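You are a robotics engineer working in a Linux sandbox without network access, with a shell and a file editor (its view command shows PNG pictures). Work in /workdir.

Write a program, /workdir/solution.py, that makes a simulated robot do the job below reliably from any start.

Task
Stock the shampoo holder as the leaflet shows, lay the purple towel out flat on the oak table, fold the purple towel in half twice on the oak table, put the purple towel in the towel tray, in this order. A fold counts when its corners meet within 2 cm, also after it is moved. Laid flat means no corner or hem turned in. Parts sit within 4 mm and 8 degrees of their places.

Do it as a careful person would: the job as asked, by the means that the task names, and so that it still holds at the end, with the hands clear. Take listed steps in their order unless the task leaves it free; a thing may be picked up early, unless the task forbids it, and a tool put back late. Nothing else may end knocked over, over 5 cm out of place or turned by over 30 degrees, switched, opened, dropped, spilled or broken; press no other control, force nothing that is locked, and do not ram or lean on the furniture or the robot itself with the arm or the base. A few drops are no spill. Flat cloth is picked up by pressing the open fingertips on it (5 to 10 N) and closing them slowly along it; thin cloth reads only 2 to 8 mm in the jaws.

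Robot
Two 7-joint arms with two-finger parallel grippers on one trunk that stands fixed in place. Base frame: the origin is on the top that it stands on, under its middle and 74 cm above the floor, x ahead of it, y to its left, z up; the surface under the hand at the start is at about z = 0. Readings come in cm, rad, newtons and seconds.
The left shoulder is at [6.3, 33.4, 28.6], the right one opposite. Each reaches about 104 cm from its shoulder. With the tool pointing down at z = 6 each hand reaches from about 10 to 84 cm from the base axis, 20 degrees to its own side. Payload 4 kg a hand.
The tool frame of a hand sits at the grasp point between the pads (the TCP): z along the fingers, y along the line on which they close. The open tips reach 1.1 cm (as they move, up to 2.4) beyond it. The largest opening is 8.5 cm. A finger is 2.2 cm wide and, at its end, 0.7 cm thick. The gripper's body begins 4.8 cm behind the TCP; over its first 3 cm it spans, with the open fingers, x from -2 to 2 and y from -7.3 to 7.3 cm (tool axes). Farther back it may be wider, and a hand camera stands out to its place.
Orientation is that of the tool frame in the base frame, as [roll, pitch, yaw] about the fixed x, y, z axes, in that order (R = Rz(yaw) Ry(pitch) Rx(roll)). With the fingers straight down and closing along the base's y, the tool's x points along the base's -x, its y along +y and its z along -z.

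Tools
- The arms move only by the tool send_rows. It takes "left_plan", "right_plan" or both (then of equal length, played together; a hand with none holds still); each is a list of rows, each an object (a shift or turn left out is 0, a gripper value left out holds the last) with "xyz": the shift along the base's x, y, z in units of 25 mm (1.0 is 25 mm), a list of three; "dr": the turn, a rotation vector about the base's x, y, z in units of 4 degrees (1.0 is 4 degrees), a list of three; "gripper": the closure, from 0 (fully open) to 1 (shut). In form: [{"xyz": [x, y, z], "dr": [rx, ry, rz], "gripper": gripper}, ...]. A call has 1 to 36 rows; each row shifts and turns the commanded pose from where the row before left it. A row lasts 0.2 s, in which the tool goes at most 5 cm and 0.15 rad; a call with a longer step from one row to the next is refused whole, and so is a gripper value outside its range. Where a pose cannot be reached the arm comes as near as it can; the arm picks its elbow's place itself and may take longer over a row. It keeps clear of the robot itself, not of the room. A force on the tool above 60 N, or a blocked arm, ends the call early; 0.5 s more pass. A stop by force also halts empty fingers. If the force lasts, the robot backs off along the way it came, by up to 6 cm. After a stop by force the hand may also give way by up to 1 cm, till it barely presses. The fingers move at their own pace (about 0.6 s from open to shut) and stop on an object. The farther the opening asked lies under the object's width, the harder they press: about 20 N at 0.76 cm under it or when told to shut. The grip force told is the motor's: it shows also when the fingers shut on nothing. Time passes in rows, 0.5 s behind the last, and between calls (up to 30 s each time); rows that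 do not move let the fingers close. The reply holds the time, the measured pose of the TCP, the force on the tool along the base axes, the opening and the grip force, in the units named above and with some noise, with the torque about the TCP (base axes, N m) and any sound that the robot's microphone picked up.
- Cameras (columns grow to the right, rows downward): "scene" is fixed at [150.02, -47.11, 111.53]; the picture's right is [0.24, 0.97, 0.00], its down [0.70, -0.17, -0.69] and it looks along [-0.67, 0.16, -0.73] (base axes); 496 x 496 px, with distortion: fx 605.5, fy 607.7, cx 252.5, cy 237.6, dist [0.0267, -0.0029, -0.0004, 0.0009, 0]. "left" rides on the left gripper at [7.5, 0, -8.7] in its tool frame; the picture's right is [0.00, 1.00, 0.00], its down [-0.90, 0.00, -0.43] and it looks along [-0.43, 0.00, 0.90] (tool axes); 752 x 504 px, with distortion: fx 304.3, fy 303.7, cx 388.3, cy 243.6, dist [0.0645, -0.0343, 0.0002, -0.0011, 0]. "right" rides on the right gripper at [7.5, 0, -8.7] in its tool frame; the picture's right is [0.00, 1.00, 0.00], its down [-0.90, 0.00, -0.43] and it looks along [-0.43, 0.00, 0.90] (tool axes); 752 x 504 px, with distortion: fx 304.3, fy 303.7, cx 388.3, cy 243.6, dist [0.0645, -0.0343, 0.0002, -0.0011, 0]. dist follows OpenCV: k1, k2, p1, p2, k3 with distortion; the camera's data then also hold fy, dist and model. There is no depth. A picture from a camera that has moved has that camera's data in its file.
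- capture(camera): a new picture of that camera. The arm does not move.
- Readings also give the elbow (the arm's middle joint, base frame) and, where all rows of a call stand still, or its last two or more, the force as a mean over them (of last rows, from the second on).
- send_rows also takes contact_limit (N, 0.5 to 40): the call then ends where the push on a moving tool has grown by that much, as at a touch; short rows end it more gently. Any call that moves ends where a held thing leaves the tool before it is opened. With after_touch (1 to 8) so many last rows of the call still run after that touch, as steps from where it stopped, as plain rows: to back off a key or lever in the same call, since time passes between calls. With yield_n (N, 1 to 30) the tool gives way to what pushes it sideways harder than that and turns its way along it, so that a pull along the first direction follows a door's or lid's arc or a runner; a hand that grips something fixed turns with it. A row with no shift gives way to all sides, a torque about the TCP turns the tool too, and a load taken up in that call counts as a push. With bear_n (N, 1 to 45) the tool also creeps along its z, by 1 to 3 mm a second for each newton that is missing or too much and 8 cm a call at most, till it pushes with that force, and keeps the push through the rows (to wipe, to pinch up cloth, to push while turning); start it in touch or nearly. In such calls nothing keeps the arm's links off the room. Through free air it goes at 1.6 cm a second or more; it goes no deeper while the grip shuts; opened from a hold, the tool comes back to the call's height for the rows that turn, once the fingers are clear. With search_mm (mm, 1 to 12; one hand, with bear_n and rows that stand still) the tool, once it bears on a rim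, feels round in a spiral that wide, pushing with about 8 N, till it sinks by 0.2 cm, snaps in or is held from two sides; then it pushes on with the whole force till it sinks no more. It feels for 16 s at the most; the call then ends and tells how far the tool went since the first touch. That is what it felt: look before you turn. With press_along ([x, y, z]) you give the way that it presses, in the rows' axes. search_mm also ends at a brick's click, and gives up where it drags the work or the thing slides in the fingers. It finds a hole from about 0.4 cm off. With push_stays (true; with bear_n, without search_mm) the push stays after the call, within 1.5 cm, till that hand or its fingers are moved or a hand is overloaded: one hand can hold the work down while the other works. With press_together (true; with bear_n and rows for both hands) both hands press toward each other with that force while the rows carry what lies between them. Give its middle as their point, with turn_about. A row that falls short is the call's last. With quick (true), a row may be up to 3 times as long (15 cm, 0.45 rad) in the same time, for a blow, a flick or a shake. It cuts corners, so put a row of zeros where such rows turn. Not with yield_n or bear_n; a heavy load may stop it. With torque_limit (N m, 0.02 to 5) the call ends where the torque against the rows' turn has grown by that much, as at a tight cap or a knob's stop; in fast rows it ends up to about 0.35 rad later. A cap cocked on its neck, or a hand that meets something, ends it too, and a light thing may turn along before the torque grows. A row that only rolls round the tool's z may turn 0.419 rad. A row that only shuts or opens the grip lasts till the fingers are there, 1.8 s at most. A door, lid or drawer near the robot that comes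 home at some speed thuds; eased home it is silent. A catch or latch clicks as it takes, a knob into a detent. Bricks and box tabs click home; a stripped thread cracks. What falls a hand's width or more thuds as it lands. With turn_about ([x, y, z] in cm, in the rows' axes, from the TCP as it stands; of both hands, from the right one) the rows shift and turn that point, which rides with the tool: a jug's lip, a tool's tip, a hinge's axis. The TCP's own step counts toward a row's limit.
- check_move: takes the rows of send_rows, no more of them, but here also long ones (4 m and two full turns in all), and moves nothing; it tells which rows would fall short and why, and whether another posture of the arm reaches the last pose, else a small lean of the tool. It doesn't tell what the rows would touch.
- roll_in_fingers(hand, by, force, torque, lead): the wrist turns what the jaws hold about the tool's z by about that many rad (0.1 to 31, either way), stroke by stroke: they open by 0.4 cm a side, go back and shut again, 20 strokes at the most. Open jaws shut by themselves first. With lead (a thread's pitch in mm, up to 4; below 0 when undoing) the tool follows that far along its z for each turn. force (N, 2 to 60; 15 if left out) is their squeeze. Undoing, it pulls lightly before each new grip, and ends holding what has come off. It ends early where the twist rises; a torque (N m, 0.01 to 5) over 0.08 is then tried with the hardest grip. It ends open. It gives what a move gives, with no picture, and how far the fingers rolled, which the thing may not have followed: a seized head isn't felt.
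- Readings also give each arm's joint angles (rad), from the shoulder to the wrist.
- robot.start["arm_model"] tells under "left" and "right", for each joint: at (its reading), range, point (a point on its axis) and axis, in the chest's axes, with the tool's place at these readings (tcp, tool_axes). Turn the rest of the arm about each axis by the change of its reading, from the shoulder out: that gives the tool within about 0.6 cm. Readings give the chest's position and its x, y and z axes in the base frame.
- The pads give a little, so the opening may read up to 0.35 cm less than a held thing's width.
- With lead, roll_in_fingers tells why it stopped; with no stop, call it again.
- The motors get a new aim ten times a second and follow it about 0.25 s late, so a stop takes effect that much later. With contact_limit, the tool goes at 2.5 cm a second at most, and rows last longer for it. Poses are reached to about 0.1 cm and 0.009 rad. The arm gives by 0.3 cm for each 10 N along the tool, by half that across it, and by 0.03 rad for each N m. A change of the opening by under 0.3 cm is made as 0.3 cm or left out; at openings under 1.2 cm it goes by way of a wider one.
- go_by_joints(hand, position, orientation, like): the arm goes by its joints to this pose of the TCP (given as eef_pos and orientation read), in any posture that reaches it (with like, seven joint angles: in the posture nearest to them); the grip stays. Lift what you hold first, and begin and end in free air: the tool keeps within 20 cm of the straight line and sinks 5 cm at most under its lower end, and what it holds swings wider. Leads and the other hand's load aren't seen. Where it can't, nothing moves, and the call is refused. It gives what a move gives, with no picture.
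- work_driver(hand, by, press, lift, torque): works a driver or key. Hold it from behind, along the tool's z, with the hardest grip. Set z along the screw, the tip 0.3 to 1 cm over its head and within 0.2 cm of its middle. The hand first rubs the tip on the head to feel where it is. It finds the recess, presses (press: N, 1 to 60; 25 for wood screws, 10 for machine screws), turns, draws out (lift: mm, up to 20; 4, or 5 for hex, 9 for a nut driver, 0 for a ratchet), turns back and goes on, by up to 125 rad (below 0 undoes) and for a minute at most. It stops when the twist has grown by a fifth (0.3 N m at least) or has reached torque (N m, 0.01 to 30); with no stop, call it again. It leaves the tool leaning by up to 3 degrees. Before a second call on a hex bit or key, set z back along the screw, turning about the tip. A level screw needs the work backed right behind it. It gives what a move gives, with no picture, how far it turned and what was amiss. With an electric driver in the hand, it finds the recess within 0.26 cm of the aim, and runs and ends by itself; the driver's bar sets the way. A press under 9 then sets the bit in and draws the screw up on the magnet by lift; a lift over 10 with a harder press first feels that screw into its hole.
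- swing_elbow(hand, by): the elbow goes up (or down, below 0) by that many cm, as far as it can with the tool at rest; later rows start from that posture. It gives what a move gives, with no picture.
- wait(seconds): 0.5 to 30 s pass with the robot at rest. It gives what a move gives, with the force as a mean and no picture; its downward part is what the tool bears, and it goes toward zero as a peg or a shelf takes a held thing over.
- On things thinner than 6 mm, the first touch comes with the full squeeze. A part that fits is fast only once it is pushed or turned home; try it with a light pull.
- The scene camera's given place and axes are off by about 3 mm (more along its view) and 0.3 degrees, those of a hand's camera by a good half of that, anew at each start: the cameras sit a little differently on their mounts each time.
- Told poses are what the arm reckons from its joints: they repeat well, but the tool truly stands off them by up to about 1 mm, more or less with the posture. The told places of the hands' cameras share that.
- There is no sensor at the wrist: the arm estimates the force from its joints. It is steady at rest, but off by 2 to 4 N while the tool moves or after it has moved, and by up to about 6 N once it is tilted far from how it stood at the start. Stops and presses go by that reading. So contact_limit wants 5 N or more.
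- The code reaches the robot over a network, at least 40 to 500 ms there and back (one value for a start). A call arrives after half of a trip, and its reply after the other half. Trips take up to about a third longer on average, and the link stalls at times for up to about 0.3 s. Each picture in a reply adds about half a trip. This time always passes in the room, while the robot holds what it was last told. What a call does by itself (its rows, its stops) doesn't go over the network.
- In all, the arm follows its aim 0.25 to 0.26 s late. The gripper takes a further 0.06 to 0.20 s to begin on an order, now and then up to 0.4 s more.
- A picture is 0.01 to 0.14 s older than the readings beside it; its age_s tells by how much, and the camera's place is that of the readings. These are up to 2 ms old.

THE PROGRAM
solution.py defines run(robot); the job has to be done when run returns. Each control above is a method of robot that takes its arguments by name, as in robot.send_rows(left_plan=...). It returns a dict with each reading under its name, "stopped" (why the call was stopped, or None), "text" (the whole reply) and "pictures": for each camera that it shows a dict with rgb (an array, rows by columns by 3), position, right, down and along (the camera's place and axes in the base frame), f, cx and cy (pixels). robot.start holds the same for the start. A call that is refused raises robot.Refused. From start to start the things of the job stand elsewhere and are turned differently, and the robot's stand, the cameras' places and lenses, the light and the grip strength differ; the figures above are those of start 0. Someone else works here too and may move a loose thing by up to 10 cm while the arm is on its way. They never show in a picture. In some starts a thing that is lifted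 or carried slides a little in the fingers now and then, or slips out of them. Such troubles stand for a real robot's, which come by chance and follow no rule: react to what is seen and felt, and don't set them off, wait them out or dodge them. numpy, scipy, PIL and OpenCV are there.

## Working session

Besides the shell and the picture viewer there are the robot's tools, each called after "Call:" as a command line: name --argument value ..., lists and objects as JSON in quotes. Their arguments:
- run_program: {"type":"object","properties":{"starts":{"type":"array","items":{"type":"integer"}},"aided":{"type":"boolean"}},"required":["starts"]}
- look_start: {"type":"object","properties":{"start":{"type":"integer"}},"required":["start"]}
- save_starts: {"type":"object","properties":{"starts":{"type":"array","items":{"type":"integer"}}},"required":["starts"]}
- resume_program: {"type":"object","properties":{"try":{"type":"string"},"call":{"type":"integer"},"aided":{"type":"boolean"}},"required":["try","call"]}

Start 0 reads:
clock: 0.0
left_eef_pos: [53.91, -7.05, 32.29]
left_orientation: [-3.14, 0.002, 3.14]
left_force: [0.0, 0.0, 0.0]
left_torque: [0.0, 0.0, 0.0]
left_width: 8.52
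left_finger_force: 0.1
left_joint angles: [0.688, 0.855, -0.028, 0.489, 0.023, 1.794, 2.442]
left_elbow: [30.89, 13.3, 56.2]
right_eef_pos: [44.78, -60.47, 28.3]
right_orientation: [-3.142, 0.002, 3.141]
right_force: [0.0, 0.0, 0.0]
right_torque: [0.0, 0.0, 0.0]
right_width: 8.52
right_finger_force: 0.1
right_joint angles: [-0.356, 0.428, 0.405, 1.415, -0.169, 1.332, -2.374]
right_elbow: [22.31, -39.7, 66.81]
chest position: [0.0, 0.02, 28.58]
chest axes: [[1.0, 0.0, 0.0], [0.0, 1.0, 0.0], [0.0, 0.0, 1.0]]
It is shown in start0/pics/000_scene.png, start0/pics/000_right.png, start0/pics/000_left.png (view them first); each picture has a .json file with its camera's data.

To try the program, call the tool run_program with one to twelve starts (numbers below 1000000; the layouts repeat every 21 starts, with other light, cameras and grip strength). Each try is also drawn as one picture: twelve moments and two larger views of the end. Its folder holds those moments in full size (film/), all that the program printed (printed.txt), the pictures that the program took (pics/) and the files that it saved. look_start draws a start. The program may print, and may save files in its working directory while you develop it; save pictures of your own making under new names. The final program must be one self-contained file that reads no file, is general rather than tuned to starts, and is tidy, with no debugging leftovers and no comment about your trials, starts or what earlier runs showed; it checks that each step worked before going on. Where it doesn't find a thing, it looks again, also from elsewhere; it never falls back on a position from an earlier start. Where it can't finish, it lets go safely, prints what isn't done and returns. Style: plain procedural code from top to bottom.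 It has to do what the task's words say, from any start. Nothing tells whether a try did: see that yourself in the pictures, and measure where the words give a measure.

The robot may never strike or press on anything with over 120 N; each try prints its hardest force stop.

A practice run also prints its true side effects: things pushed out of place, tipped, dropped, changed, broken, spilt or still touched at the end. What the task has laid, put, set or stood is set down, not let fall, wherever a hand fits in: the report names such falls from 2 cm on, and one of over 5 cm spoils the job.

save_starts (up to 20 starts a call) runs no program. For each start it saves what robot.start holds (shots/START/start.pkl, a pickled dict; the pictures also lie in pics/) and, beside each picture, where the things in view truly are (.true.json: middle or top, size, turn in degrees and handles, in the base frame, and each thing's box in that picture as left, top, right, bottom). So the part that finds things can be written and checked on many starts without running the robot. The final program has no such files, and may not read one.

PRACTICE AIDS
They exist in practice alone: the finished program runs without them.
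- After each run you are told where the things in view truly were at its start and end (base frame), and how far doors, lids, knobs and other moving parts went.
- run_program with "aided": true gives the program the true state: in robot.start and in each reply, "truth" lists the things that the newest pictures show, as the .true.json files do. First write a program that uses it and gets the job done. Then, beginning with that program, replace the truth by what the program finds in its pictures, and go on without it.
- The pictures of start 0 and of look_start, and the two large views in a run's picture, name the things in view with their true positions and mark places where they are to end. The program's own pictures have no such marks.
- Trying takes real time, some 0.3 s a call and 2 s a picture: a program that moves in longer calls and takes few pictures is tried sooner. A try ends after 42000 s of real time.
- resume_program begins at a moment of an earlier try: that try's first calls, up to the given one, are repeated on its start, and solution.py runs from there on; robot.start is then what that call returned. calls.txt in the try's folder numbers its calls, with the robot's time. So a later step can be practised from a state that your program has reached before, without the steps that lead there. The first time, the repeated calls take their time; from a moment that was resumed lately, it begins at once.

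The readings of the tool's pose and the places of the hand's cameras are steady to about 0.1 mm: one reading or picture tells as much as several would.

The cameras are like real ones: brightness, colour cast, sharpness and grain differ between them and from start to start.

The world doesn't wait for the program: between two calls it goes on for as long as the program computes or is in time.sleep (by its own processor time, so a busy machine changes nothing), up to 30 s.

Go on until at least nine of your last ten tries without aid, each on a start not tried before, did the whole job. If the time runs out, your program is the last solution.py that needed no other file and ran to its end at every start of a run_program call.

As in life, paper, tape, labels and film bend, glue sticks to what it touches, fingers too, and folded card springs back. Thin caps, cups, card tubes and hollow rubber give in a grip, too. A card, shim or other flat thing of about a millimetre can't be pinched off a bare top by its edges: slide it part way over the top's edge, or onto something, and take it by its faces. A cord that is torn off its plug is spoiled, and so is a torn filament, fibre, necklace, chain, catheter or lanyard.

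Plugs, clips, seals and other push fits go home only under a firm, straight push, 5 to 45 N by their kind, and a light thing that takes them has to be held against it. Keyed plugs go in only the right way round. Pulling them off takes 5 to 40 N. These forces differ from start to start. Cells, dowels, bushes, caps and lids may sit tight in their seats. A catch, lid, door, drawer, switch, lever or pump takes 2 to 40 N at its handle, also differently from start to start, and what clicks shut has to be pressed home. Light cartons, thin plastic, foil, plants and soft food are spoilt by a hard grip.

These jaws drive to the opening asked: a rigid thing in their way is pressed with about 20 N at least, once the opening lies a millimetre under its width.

```bash
cd /workdir; ls -laR . | head -50; cat start0/pics/*.json; nproc; python3 -V; pip list 2>/dev/null
```

```text
.:
total 16
drwxr-xr-x  4 agent agent 4096 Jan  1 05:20 .
drwxr-xr-x 22 root  root  4096 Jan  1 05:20 ..
drwxr-xr-x  2 agent agent 4096 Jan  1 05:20 pics
drwxr-xr-x  3 agent agent 4096 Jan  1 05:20 start0

./pics:
total 8
drwxr-xr-x 2 agent agent 4096 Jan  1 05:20 .
drwxr-xr-x 4 agent agent 4096 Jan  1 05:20 ..

./start0:
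total 12
drwxr-xr-x 3 agent agent 4096 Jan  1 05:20 .
drwxr-xr-x 4 agent agent 4096 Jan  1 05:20 ..
drwxr-xr-x 2 agent agent 4096 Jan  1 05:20 pics

./start0/pics:
total 1528
drwxr-xr-x 2 agent agent   4096 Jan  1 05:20 .
drwxr-xr-x 3 agent agent   4096 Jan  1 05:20 ..
-rw-r--r-- 1 agent agent    272 Jan  1  1970 000_left.json
-rw-r--r-- 1 agent agent 532909 Jan  1  1970 000_left.png
-rw-r--r-- 1 agent agent    267 Jan  1  1970 000_right.json
-rw-r--r-- 1 agent agent 565814 Jan  1  1970 000_right.png
-rw-r--r-- 1 agent agent    275 Jan  1  1970 000_scene.json
-rw-r--r-- 1 agent agent 435532 Jan  1  1970 000_scene.png
{"position": [46.4, -7.09, 40.95], "right": [0.0007, 1.0, -0.0011], "down": [0.9022, -0.0002, 0.4315], "along": [0.4315, -0.0013, -0.9022], "f": 304.3, "cx": 388.3, "cy": 243.6, "fy": 303.7, "dist": [0.0645, -0.0343, 0.0002, -0.0011, 0], "model": "radial", "age_s": 0.022}{"position": [37.34, -60.4, 36.89], "right": [-0.001, 1.0, -0.0004], "down": [0.9023, 0.001, 0.4312], "along": [0.4312, 0.0, -0.9023], "f": 304.3, "cx": 388.3, "cy": 243.6, "fy": 303.7, "dist": [0.0645, -0.0343, 0.0002, -0.0011, 0], "model": "radial", "age_s": 0.047}{"position": [150.02, -47.11, 111.53], "right": [0.2397, 0.9709, 0.0], "down": [0.7045, -0.1739, -0.6881], "along": [-0.668, 0.1649, -0.7256], "f": 605.5, "cx": 252.5, "cy": 237.6, "fy": 607.7, "dist": [0.0267, -0.0029, -0.0004, 0.0009, 0], "model": "radial", "age_s": 0.036}2
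Python 3.13.15
```

View /workdir/start0/pics/000_scene.png

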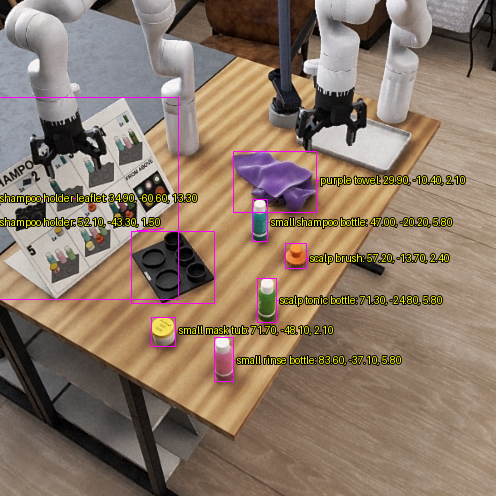

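View /workdir/start0/pics/000_right.png

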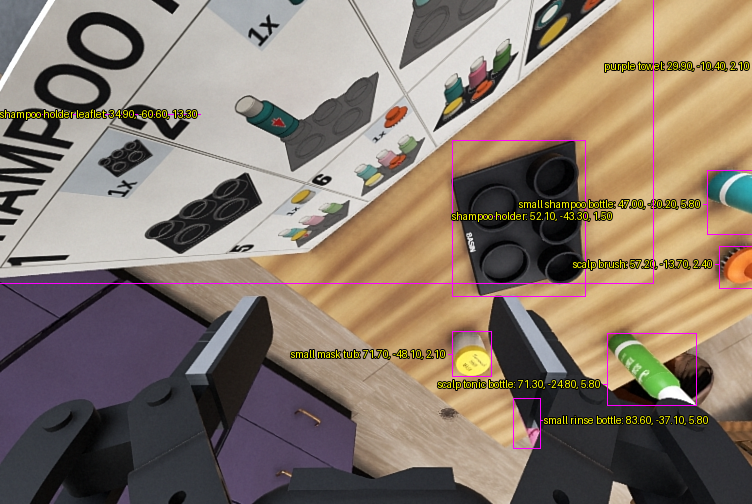

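View /workdir/start0/pics/000_left.png

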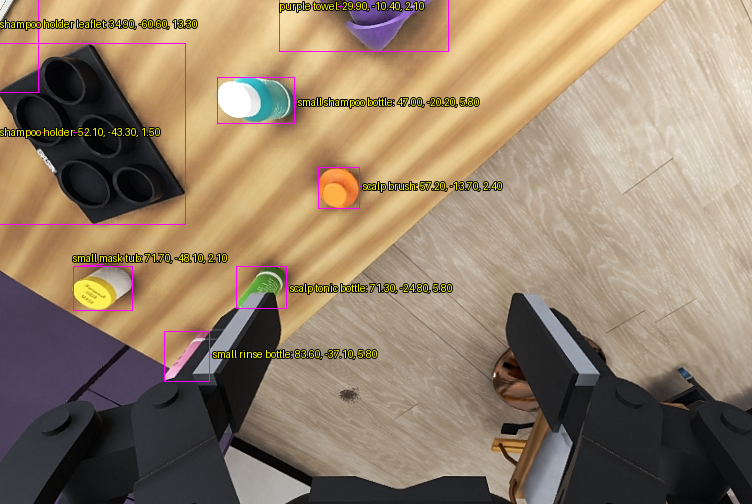

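Call:
save_starts --starts '[0,1,2,3,4,5,6,7,8,9,10,11,12,13,14,15,16,17,18,19]'

```text
shots/0: start.pkl, pics/000_scene.true.json, pics/000_right.true.json, pics/000_left.true.json
shots/1: start.pkl, pics/000_scene.true.json, pics/000_right.true.json, pics/000_left.true.json
shots/2: start.pkl, pics/000_scene.true.json, pics/000_right.true.json, pics/000_left.true.json
shots/3: start.pkl, pics/000_scene.true.json, pics/000_right.true.json, pics/000_left.true.json
shots/4: start.pkl, pics/000_scene.true.json, pics/000_right.true.json, pics/000_left.true.json
shots/5: start.pkl, pics/000_scene.true.json, pics/000_right.true.json, pics/000_left.true.json
shots/6: start.pkl, pics/000_scene.true.json, pics/000_right.true.json, pics/000_left.true.json
shots/7: start.pkl, pics/000_scene.true.json, pics/000_right.true.json, pics/000_left.true.json
shots/8: start.pkl, pics/000_scene.true.json, pics/000_right.true.json, pics/000_left.true.json
shots/9: start.pkl, pics/000_scene.true.json, pics/000_right.true.json, pics/000_left.true.json
shots/10: start.pkl, pics/000_scene.true.json, pics/000_right.true.json, pics/000_left.true.json
shots/11: start.pkl, pics/000_scene.true.json, pics/000_right.true.json, pics/000_left.true.json
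shots/12: start.pkl, pics/000_scene.true.json, pics/000_right.true.json, pics/000_left.true.json
shots/13: start.pkl, pics/000_scene.true.json, pics/000_right.true.json, pics/000_left.true.json
shots/14: start.pkl, pics/000_scene.true.json, pics/000_right.true.json, pics/000_left.true.json
shots/15: start.pkl, pics/000_scene.true.json, pics/000_right.true.json, pics/000_left.true.json
shots/16: start.pkl, pics/000_scene.true.json, pics/000_right.true.json, pics/000_left.true.json
shots/17: start.pkl, pics/000_scene.true.json, pics/000_right.true.json, pics/000_left.true.json
shots/18: start.pkl, pics/000_scene.true.json, pics/000_right.true.json, pics/000_left.true.json
shots/19: start.pkl, pics/000_scene.true.json, pics/000_right.true.json, pics/000_left.true.json
```

```bash
cd /workdir; find . | head -60; free -g; python3 -c "
import numpy, scipy, cv2, PIL; print(numpy.__version__, scipy.__version__, cv2.__version__, PIL.__version__)"; python3 -c "import matplotlib" ; which gcc g++ cc; python3 -c "import mujoco"
```

```text
.
./shots
./shots/3
./shots/3/start.pkl
./shots/3/pics
./shots/3/pics/000_scene.png
./shots/3/pics/000_left.json
./shots/3/pics/000_left.png
./shots/3/pics/000_scene.json
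./shots/3/pics/000_scene.true.json
./shots/3/pics/000_right.true.json
./shots/3/pics/000_right.png
./shots/3/pics/000_left.true.json
./shots/3/pics/000_right.json
./shots/8
./shots/8/start.pkl
./shots/8/pics
./shots/8/pics/000_scene.png
./shots/8/pics/000_left.json
./shots/8/pics/000_left.png
./shots/8/pics/000_scene.json
./shots/8/pics/000_scene.true.json
./shots/8/pics/000_right.true.json
./shots/8/pics/000_right.png
./shots/8/pics/000_left.true.json
./shots/8/pics/000_right.json
./shots/5
./shots/5/start.pkl
./shots/5/pics
./shots/5/pics/000_scene.png
./shots/5/pics/000_left.json
./shots/5/pics/000_left.png
./shots/5/pics/000_scene.json
./shots/5/pics/000_scene.true.json
./shots/5/pics/000_right.true.json
./shots/5/pics/000_right.png
./shots/5/pics/000_left.true.json
./shots/5/pics/000_right.json
./shots/17
./shots/17/start.pkl
./shots/17/pics
./shots/17/pics/000_scene.png
./shots/17/pics/000_left.json
./shots/17/pics/000_left.png
./shots/17/pics/000_scene.json
./shots/17/pics/000_scene.true.json
./shots/17/pics/000_right.true.json
./shots/17/pics/000_right.png
./shots/17/pics/000_left.true.json
./shots/17/pics/000_right.json
./shots/9
./shots/9/start.pkl
./shots/9/pics
./shots/9/pics/000_scene.png
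./shots/9/pics/000_left.json
./shots/9/pics/000_left.png
./shots/9/pics/000_scene.json
./shots/9/pics/000_scene.true.json
./shots/9/pics/000_right.true.json
./shots/9/pics/000_right.png
               total        used        free      shared  buff/cache   available
Mem:               3           0           3           0           0           3
Swap:              0           0           0
2.3.5 1.16.1 4.12.0 12.3.0Traceback (most recent call last):
  File "<string>", line 1, in <module>
    import matplotlib
ModuleNotFoundError: No module named 'matplotlib'
which: no gcc in (/usr/local/sbin:/usr/local/bin:/usr/sbin:/usr/bin:/sbin:/bin)
which: no g++ in (/usr/local/sbin:/usr/local/bin:/usr/sbin:/usr/bin:/sbin:/bin)
which: no cc in (/usr/local/sbin:/usr/local/bin:/usr/sbin:/usr/bin:/sbin:/bin)
```

Call:
save_starts --starts '[20,21,22,23,24,25,26,27,28,29,30,31,32,33,34,35,36,37,38,39]'

```text
shots/20: start.pkl, pics/000_scene.true.json, pics/000_right.true.json, pics/000_left.true.json
shots/21: start.pkl, pics/000_scene.true.json, pics/000_right.true.json, pics/000_left.true.json
shots/22: start.pkl, pics/000_scene.true.json, pics/000_right.true.json, pics/000_left.true.json
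shots/23: start.pkl, pics/000_scene.true.json, pics/000_right.true.json, pics/000_left.true.json
shots/24: start.pkl, pics/000_scene.true.json, pics/000_right.true.json, pics/000_left.true.json
shots/25: start.pkl, pics/000_scene.true.json, pics/000_right.true.json, pics/000_left.true.json
shots/26: start.pkl, pics/000_scene.true.json, pics/000_right.true.json, pics/000_left.true.json
shots/27: start.pkl, pics/000_scene.true.json, pics/000_right.true.json, pics/000_left.true.json
shots/28: start.pkl, pics/000_scene.true.json, pics/000_right.true.json, pics/000_left.true.json
shots/29: start.pkl, pics/000_scene.true.json, pics/000_right.true.json, pics/000_left.true.json
shots/30: start.pkl, pics/000_scene.true.json, pics/000_right.true.json, pics/000_left.true.json
shots/31: start.pkl, pics/000_scene.true.json, pics/000_right.true.json, pics/000_left.true.json
shots/32: start.pkl, pics/000_scene.true.json, pics/000_right.true.json, pics/000_left.true.json
shots/33: start.pkl, pics/000_scene.true.json, pics/000_right.true.json, pics/000_left.true.json
shots/34: start.pkl, pics/000_scene.true.json, pics/000_right.true.json, pics/000_left.true.json
shots/35: start.pkl, pics/000_scene.true.json, pics/000_right.true.json, pics/000_left.true.json
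shots/36: start.pkl, pics/000_scene.true.json, pics/000_right.true.json, pics/000_left.true.json
shots/37: start.pkl, pics/000_scene.true.json, pics/000_right.true.json, pics/000_left.true.json
shots/38: start.pkl, pics/000_scene.true.json, pics/000_right.true.json, pics/000_left.true.json
shots/39: start.pkl, pics/000_scene.true.json, pics/000_right.true.json, pics/000_left.true.json
```

```bash
cd /workdir; cat shots/0/pics/000_scene.true.json; echo; python3 -c "
import pickle,pprint
s=pickle.load(open('shots/0/start.pkl','rb'))
for k,v in s.items():
    if k=='pictures':
        for c,p in v.items(): print(c,{a:(b.shape if hasattr(b,'shape') and b.ndim==3 else b) for a,b in p.items()})
    else: print(k,':',v)
"
mkdir -p v; python3 -c "
import cv2,numpy as np
for g in range(0,2):
    ims=[cv2.imread(f'shots/{i}/pics/000_scene.png') for i in range(g*9,g*9+9)]
    for i,m in enumerate(ims): cv2.putText(m,str(g*9+i),(5,25),0,0.9,(0,0,255),2)
    cv2.imwrite(f'v/m{g}.png',np.vstack([np.hstack(ims[r*3:r*3+3]) for r in range(3)]))
"
```

```text
{"time_s": 0.0, "things": [{"name": "shampoo holder", "centre": [52.1, -43.3, 1.5], "size": [17.6, 14.0, 3.0], "yaw": 18.0, "tilt": 0, "foot_top_z": [0.0, 3.0], "box": [131, 231, 214, 303]}, {"name": "small shampoo bottle", "centre": [47.0, -20.2, 5.8], "size": [3.8, 3.8, 11.5], "yaw": -91.0, "tilt": 0, "foot_top_z": [0.0, 11.5], "box": [252, 199, 267, 241]}, {"name": "small rinse bottle", "centre": [83.6, -37.1, 5.8], "size": [3.8, 3.8, 11.5], "yaw": -33.0, "tilt": 0, "foot_top_z": [0.0, 11.5], "box": [214, 337, 233, 381]}, {"name": "scalp tonic bottle", "centre": [71.3, -24.8, 5.8], "size": [3.8, 3.8, 11.5], "yaw": -2.0, "tilt": 0, "foot_top_z": [0.0, 11.5], "box": [257, 278, 276, 322]}, {"name": "small mask tub", "centre": [71.7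, -48.1, 2.1], "size": [4.9, 4.9, 4.2], "yaw": 42.0, "tilt": 0, "foot_top_z": [0.0, 4.2], "box": [151, 317, 175, 346]}, {"name": "scalp brush", "centre": [57.2, -13.7, 2.4], "size": [5.2, 5.2, 4.7], "yaw": 52.0, "tilt": 0, "foot_top_z": [0.0, 4.7], "box": [285, 243, 306, 268]}, {"name": "purple towel", "centre": [29.9, -10.4, 2.1], "corners": [[28.2, 0.0, 1.3], [15.5, -11.2, 1.3], [16.5, -20.4, 0.3], [42.1, -7.8, 2.4]], "top_z": 6.4, "own_corners": [[32.3, -7.9, 0.3], [40.0, -11.4, 2.7], [38.8, -13.5, 4.5], [15.0, -20.2, 0.8]], "lies_open": 0.31, "box": [233, 151, 316, 212]}, {"name": "oak table", "top": [28.8, -22.1, 0.0], "size": [119.0, 73.5], "yaw": 135.0}, {"name": "shampoo holder leaflet", "centre": [34.9, -60.6, 13.3], "size": [42.0, 19.3, 26.5], "yaw": 129.0, "tilt": 0, "foot_top_z": [0.0, 26.5], "box": [-7, 97, 178, 299]}]}
stopped : None
text : clock: 0.0
left_eef_pos: [53.91, -7.05, 32.29]
left_orientation: [-3.14, 0.002, 3.14]
left_force: [0.0, 0.0, 0.0]
left_torque: [0.0, 0.0, 0.0]
left_width: 8.52
left_finger_force: 0.1
left_joint angles: [0.688, 0.855, -0.028, 0.489, 0.023, 1.794, 2.442]
left_elbow: [30.89, 13.3, 56.2]
right_eef_pos: [44.78, -60.47, 28.3]
right_orientation: [-3.142, 0.002, 3.141]
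right_force: [0.0, 0.0, 0.0]
right_torque: [0.0, 0.0, 0.0]
right_width: 8.52
right_finger_force: 0.1
right_joint angles: [-0.356, 0.428, 0.405, 1.415, -0.169, 1.332, -2.374]
right_elbow: [22.31, -39.7, 66.81]
chest position: [0.0, 0.02, 28.58]
chest axes: [[1.0, 0.0, 0.0], [0.0, 1.0, 0.0], [0.0, 0.0, 1.0]]
clock : 0.0
left_eef_pos : [53.91, -7.05, 32.29]
left_orientation : [-3.14, 0.002, 3.14]
left_force : [0.0, 0.0, 0.0]
left_torque : [0.0, 0.0, 0.0]
left_width : 8.52
left_finger_force : 0.1
left_joint angles : [0.688, 0.855, -0.028, 0.489, 0.023, 1.794, 2.442]
left_elbow : [30.89, 13.3, 56.2]
right_eef_pos : [44.78, -60.47, 28.3]
right_orientation : [-3.142, 0.002, 3.141]
right_force : [0.0, 0.0, 0.0]
right_torque : [0.0, 0.0, 0.0]
right_width : 8.52
right_finger_force : 0.1
right_joint angles : [-0.356, 0.428, 0.405, 1.415, -0.169, 1.332, -2.374]
right_elbow : [22.31, -39.7, 66.81]
chest position : [0.0, 0.02, 28.58]
chest axes : [[1.0, 0.0, 0.0], [0.0, 1.0, 0.0], [0.0, 0.0, 1.0]]
scene {'position': array([150.02, -47.11, 111.53]), 'right': array([0.2397, 0.9709, 0.    ]), 'down': array([ 0.7045, -0.1739, -0.6881]), 'along': array([-0.668 ,  0.1649, -0.7256]), 'f': 605.5, 'cx': 252.5, 'cy': 237.6, 'fy': 607.7, 'dist': array([ 0.0267, -0.0029, -0.0004,  0.0009,  0.    ]), 'model': 'radial', 'age_s': 0.036, 'rgb': (496, 496, 3)}
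right {'position': array([ 37.34, -60.4 ,  36.89]), 'right': array([-1.e-03,  1.e+00, -4.e-04]), 'down': array([0.9023, 0.001 , 0.4312]), 'along': array([ 0.4312,  0.    , -0.9023]), 'f': 304.3, 'cx': 388.3, 'cy': 243.6, 'fy': 303.7, 'dist': array([ 0.0645, -0.0343,  0.0002, -0.0011,  0.    ]), 'model': 'radial', 'age_s': 0.047, 'rgb': (504, 752, 3)}
left {'position': array([46.4 , -7.09, 40.95]), 'right': array([ 7.0e-04,  1.0e+00, -1.1e-03]), 'down': array([ 9.022e-01, -2.000e-04,  4.315e-01]), 'along': array([ 0.4315, -0.0013, -0.9022]), 'f': 304.3, 'cx': 388.3, 'cy': 243.6, 'fy': 303.7, 'dist': array([ 0.0645, -0.0343,  0.0002, -0.0011,  0.    ]), 'model': 'radial', 'age_s': 0.022, 'rgb': (504, 752, 3)}
arm_model : {'left': {'at': [0.68749, 0.85573, -0.02793, 0.48922, 0.02199, 1.79472, 2.44206], 'range': [[-3.05433, 3.05433], [-2.19911, 2.19911], [-3.05433, 3.05433], [0.03491, 2.53073], [-3.05433, 3.05433], [-2.04204, 2.04204], [-3.05433, 3.05433]], 'point': [[6.0, 33.0, -12.83], [6.34, 33.42, 0.0], [19.02, 23.83, 13.8], [30.89, 13.26, 27.6], [46.0, -0.33, 32.28], [53.87, -7.0, 34.66], [53.89, -7.03, 17.91]], 'axis': [[0.0, 0.0, -1.0], [0.6346, 0.7728, 0.0], [0.5836, -0.4792, 0.6556], [0.6485, 0.7609, -0.0211], [0.7448, -0.6286, 0.2239], [0.6449, 0.7643, 0.0003], [0.0017, -0.001, -1.0]], 'slides': [False, False, False, False, False, False, False], 'tcp': [53.92, -7.04, 3.71], 'tool_axes': [[-1.0, 0.0013, -0.0017], [0.0013, 1.0, -0.001], [0.0017, -0.001, -1.0]]}, 'right': {'at': [-0.35657, 0.42691, 0.40439, 1.41616, -0.16895, 1.33151, -2.3733], 'range': [[-3.05433, 3.05433], [-2.19911, 2.19911], [-3.05433, 3.05433], [0.03491, 2.53073], [-3.05433, 3.05433], [-2.04204, 2.04204], [-3.05433, 3.05433]], 'point': [[6.0, -33.0, -12.83], [5.81, -33.5, 0.0], [13.75, -37.14, 19.15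], [22.33, -39.71, 38.2], [37.32, -53.32, 33.18], [44.74, -60.45, 30.68], [44.77, -60.45, 13.94]], 'axis': [[0.0, 0.0, 1.0], [0.3491, 0.9371, 0.0], [-0.388, 0.1445, -0.9102], [0.6565, 0.7365, -0.1629], [-0.699, 0.6752, 0.2359], [0.6948, 0.7192, 0.0004], [-0.0011, 0.0005, 1.0]], 'slides': [False, False, False, False, False, False, False], 'tcp': [44.78, -60.46, -0.27], 'tool_axes': [[-1.0, -0.0002, -0.0011], [-0.0002, 1.0, -0.0004], [0.0011, -0.0005, -1.0]]}}
```

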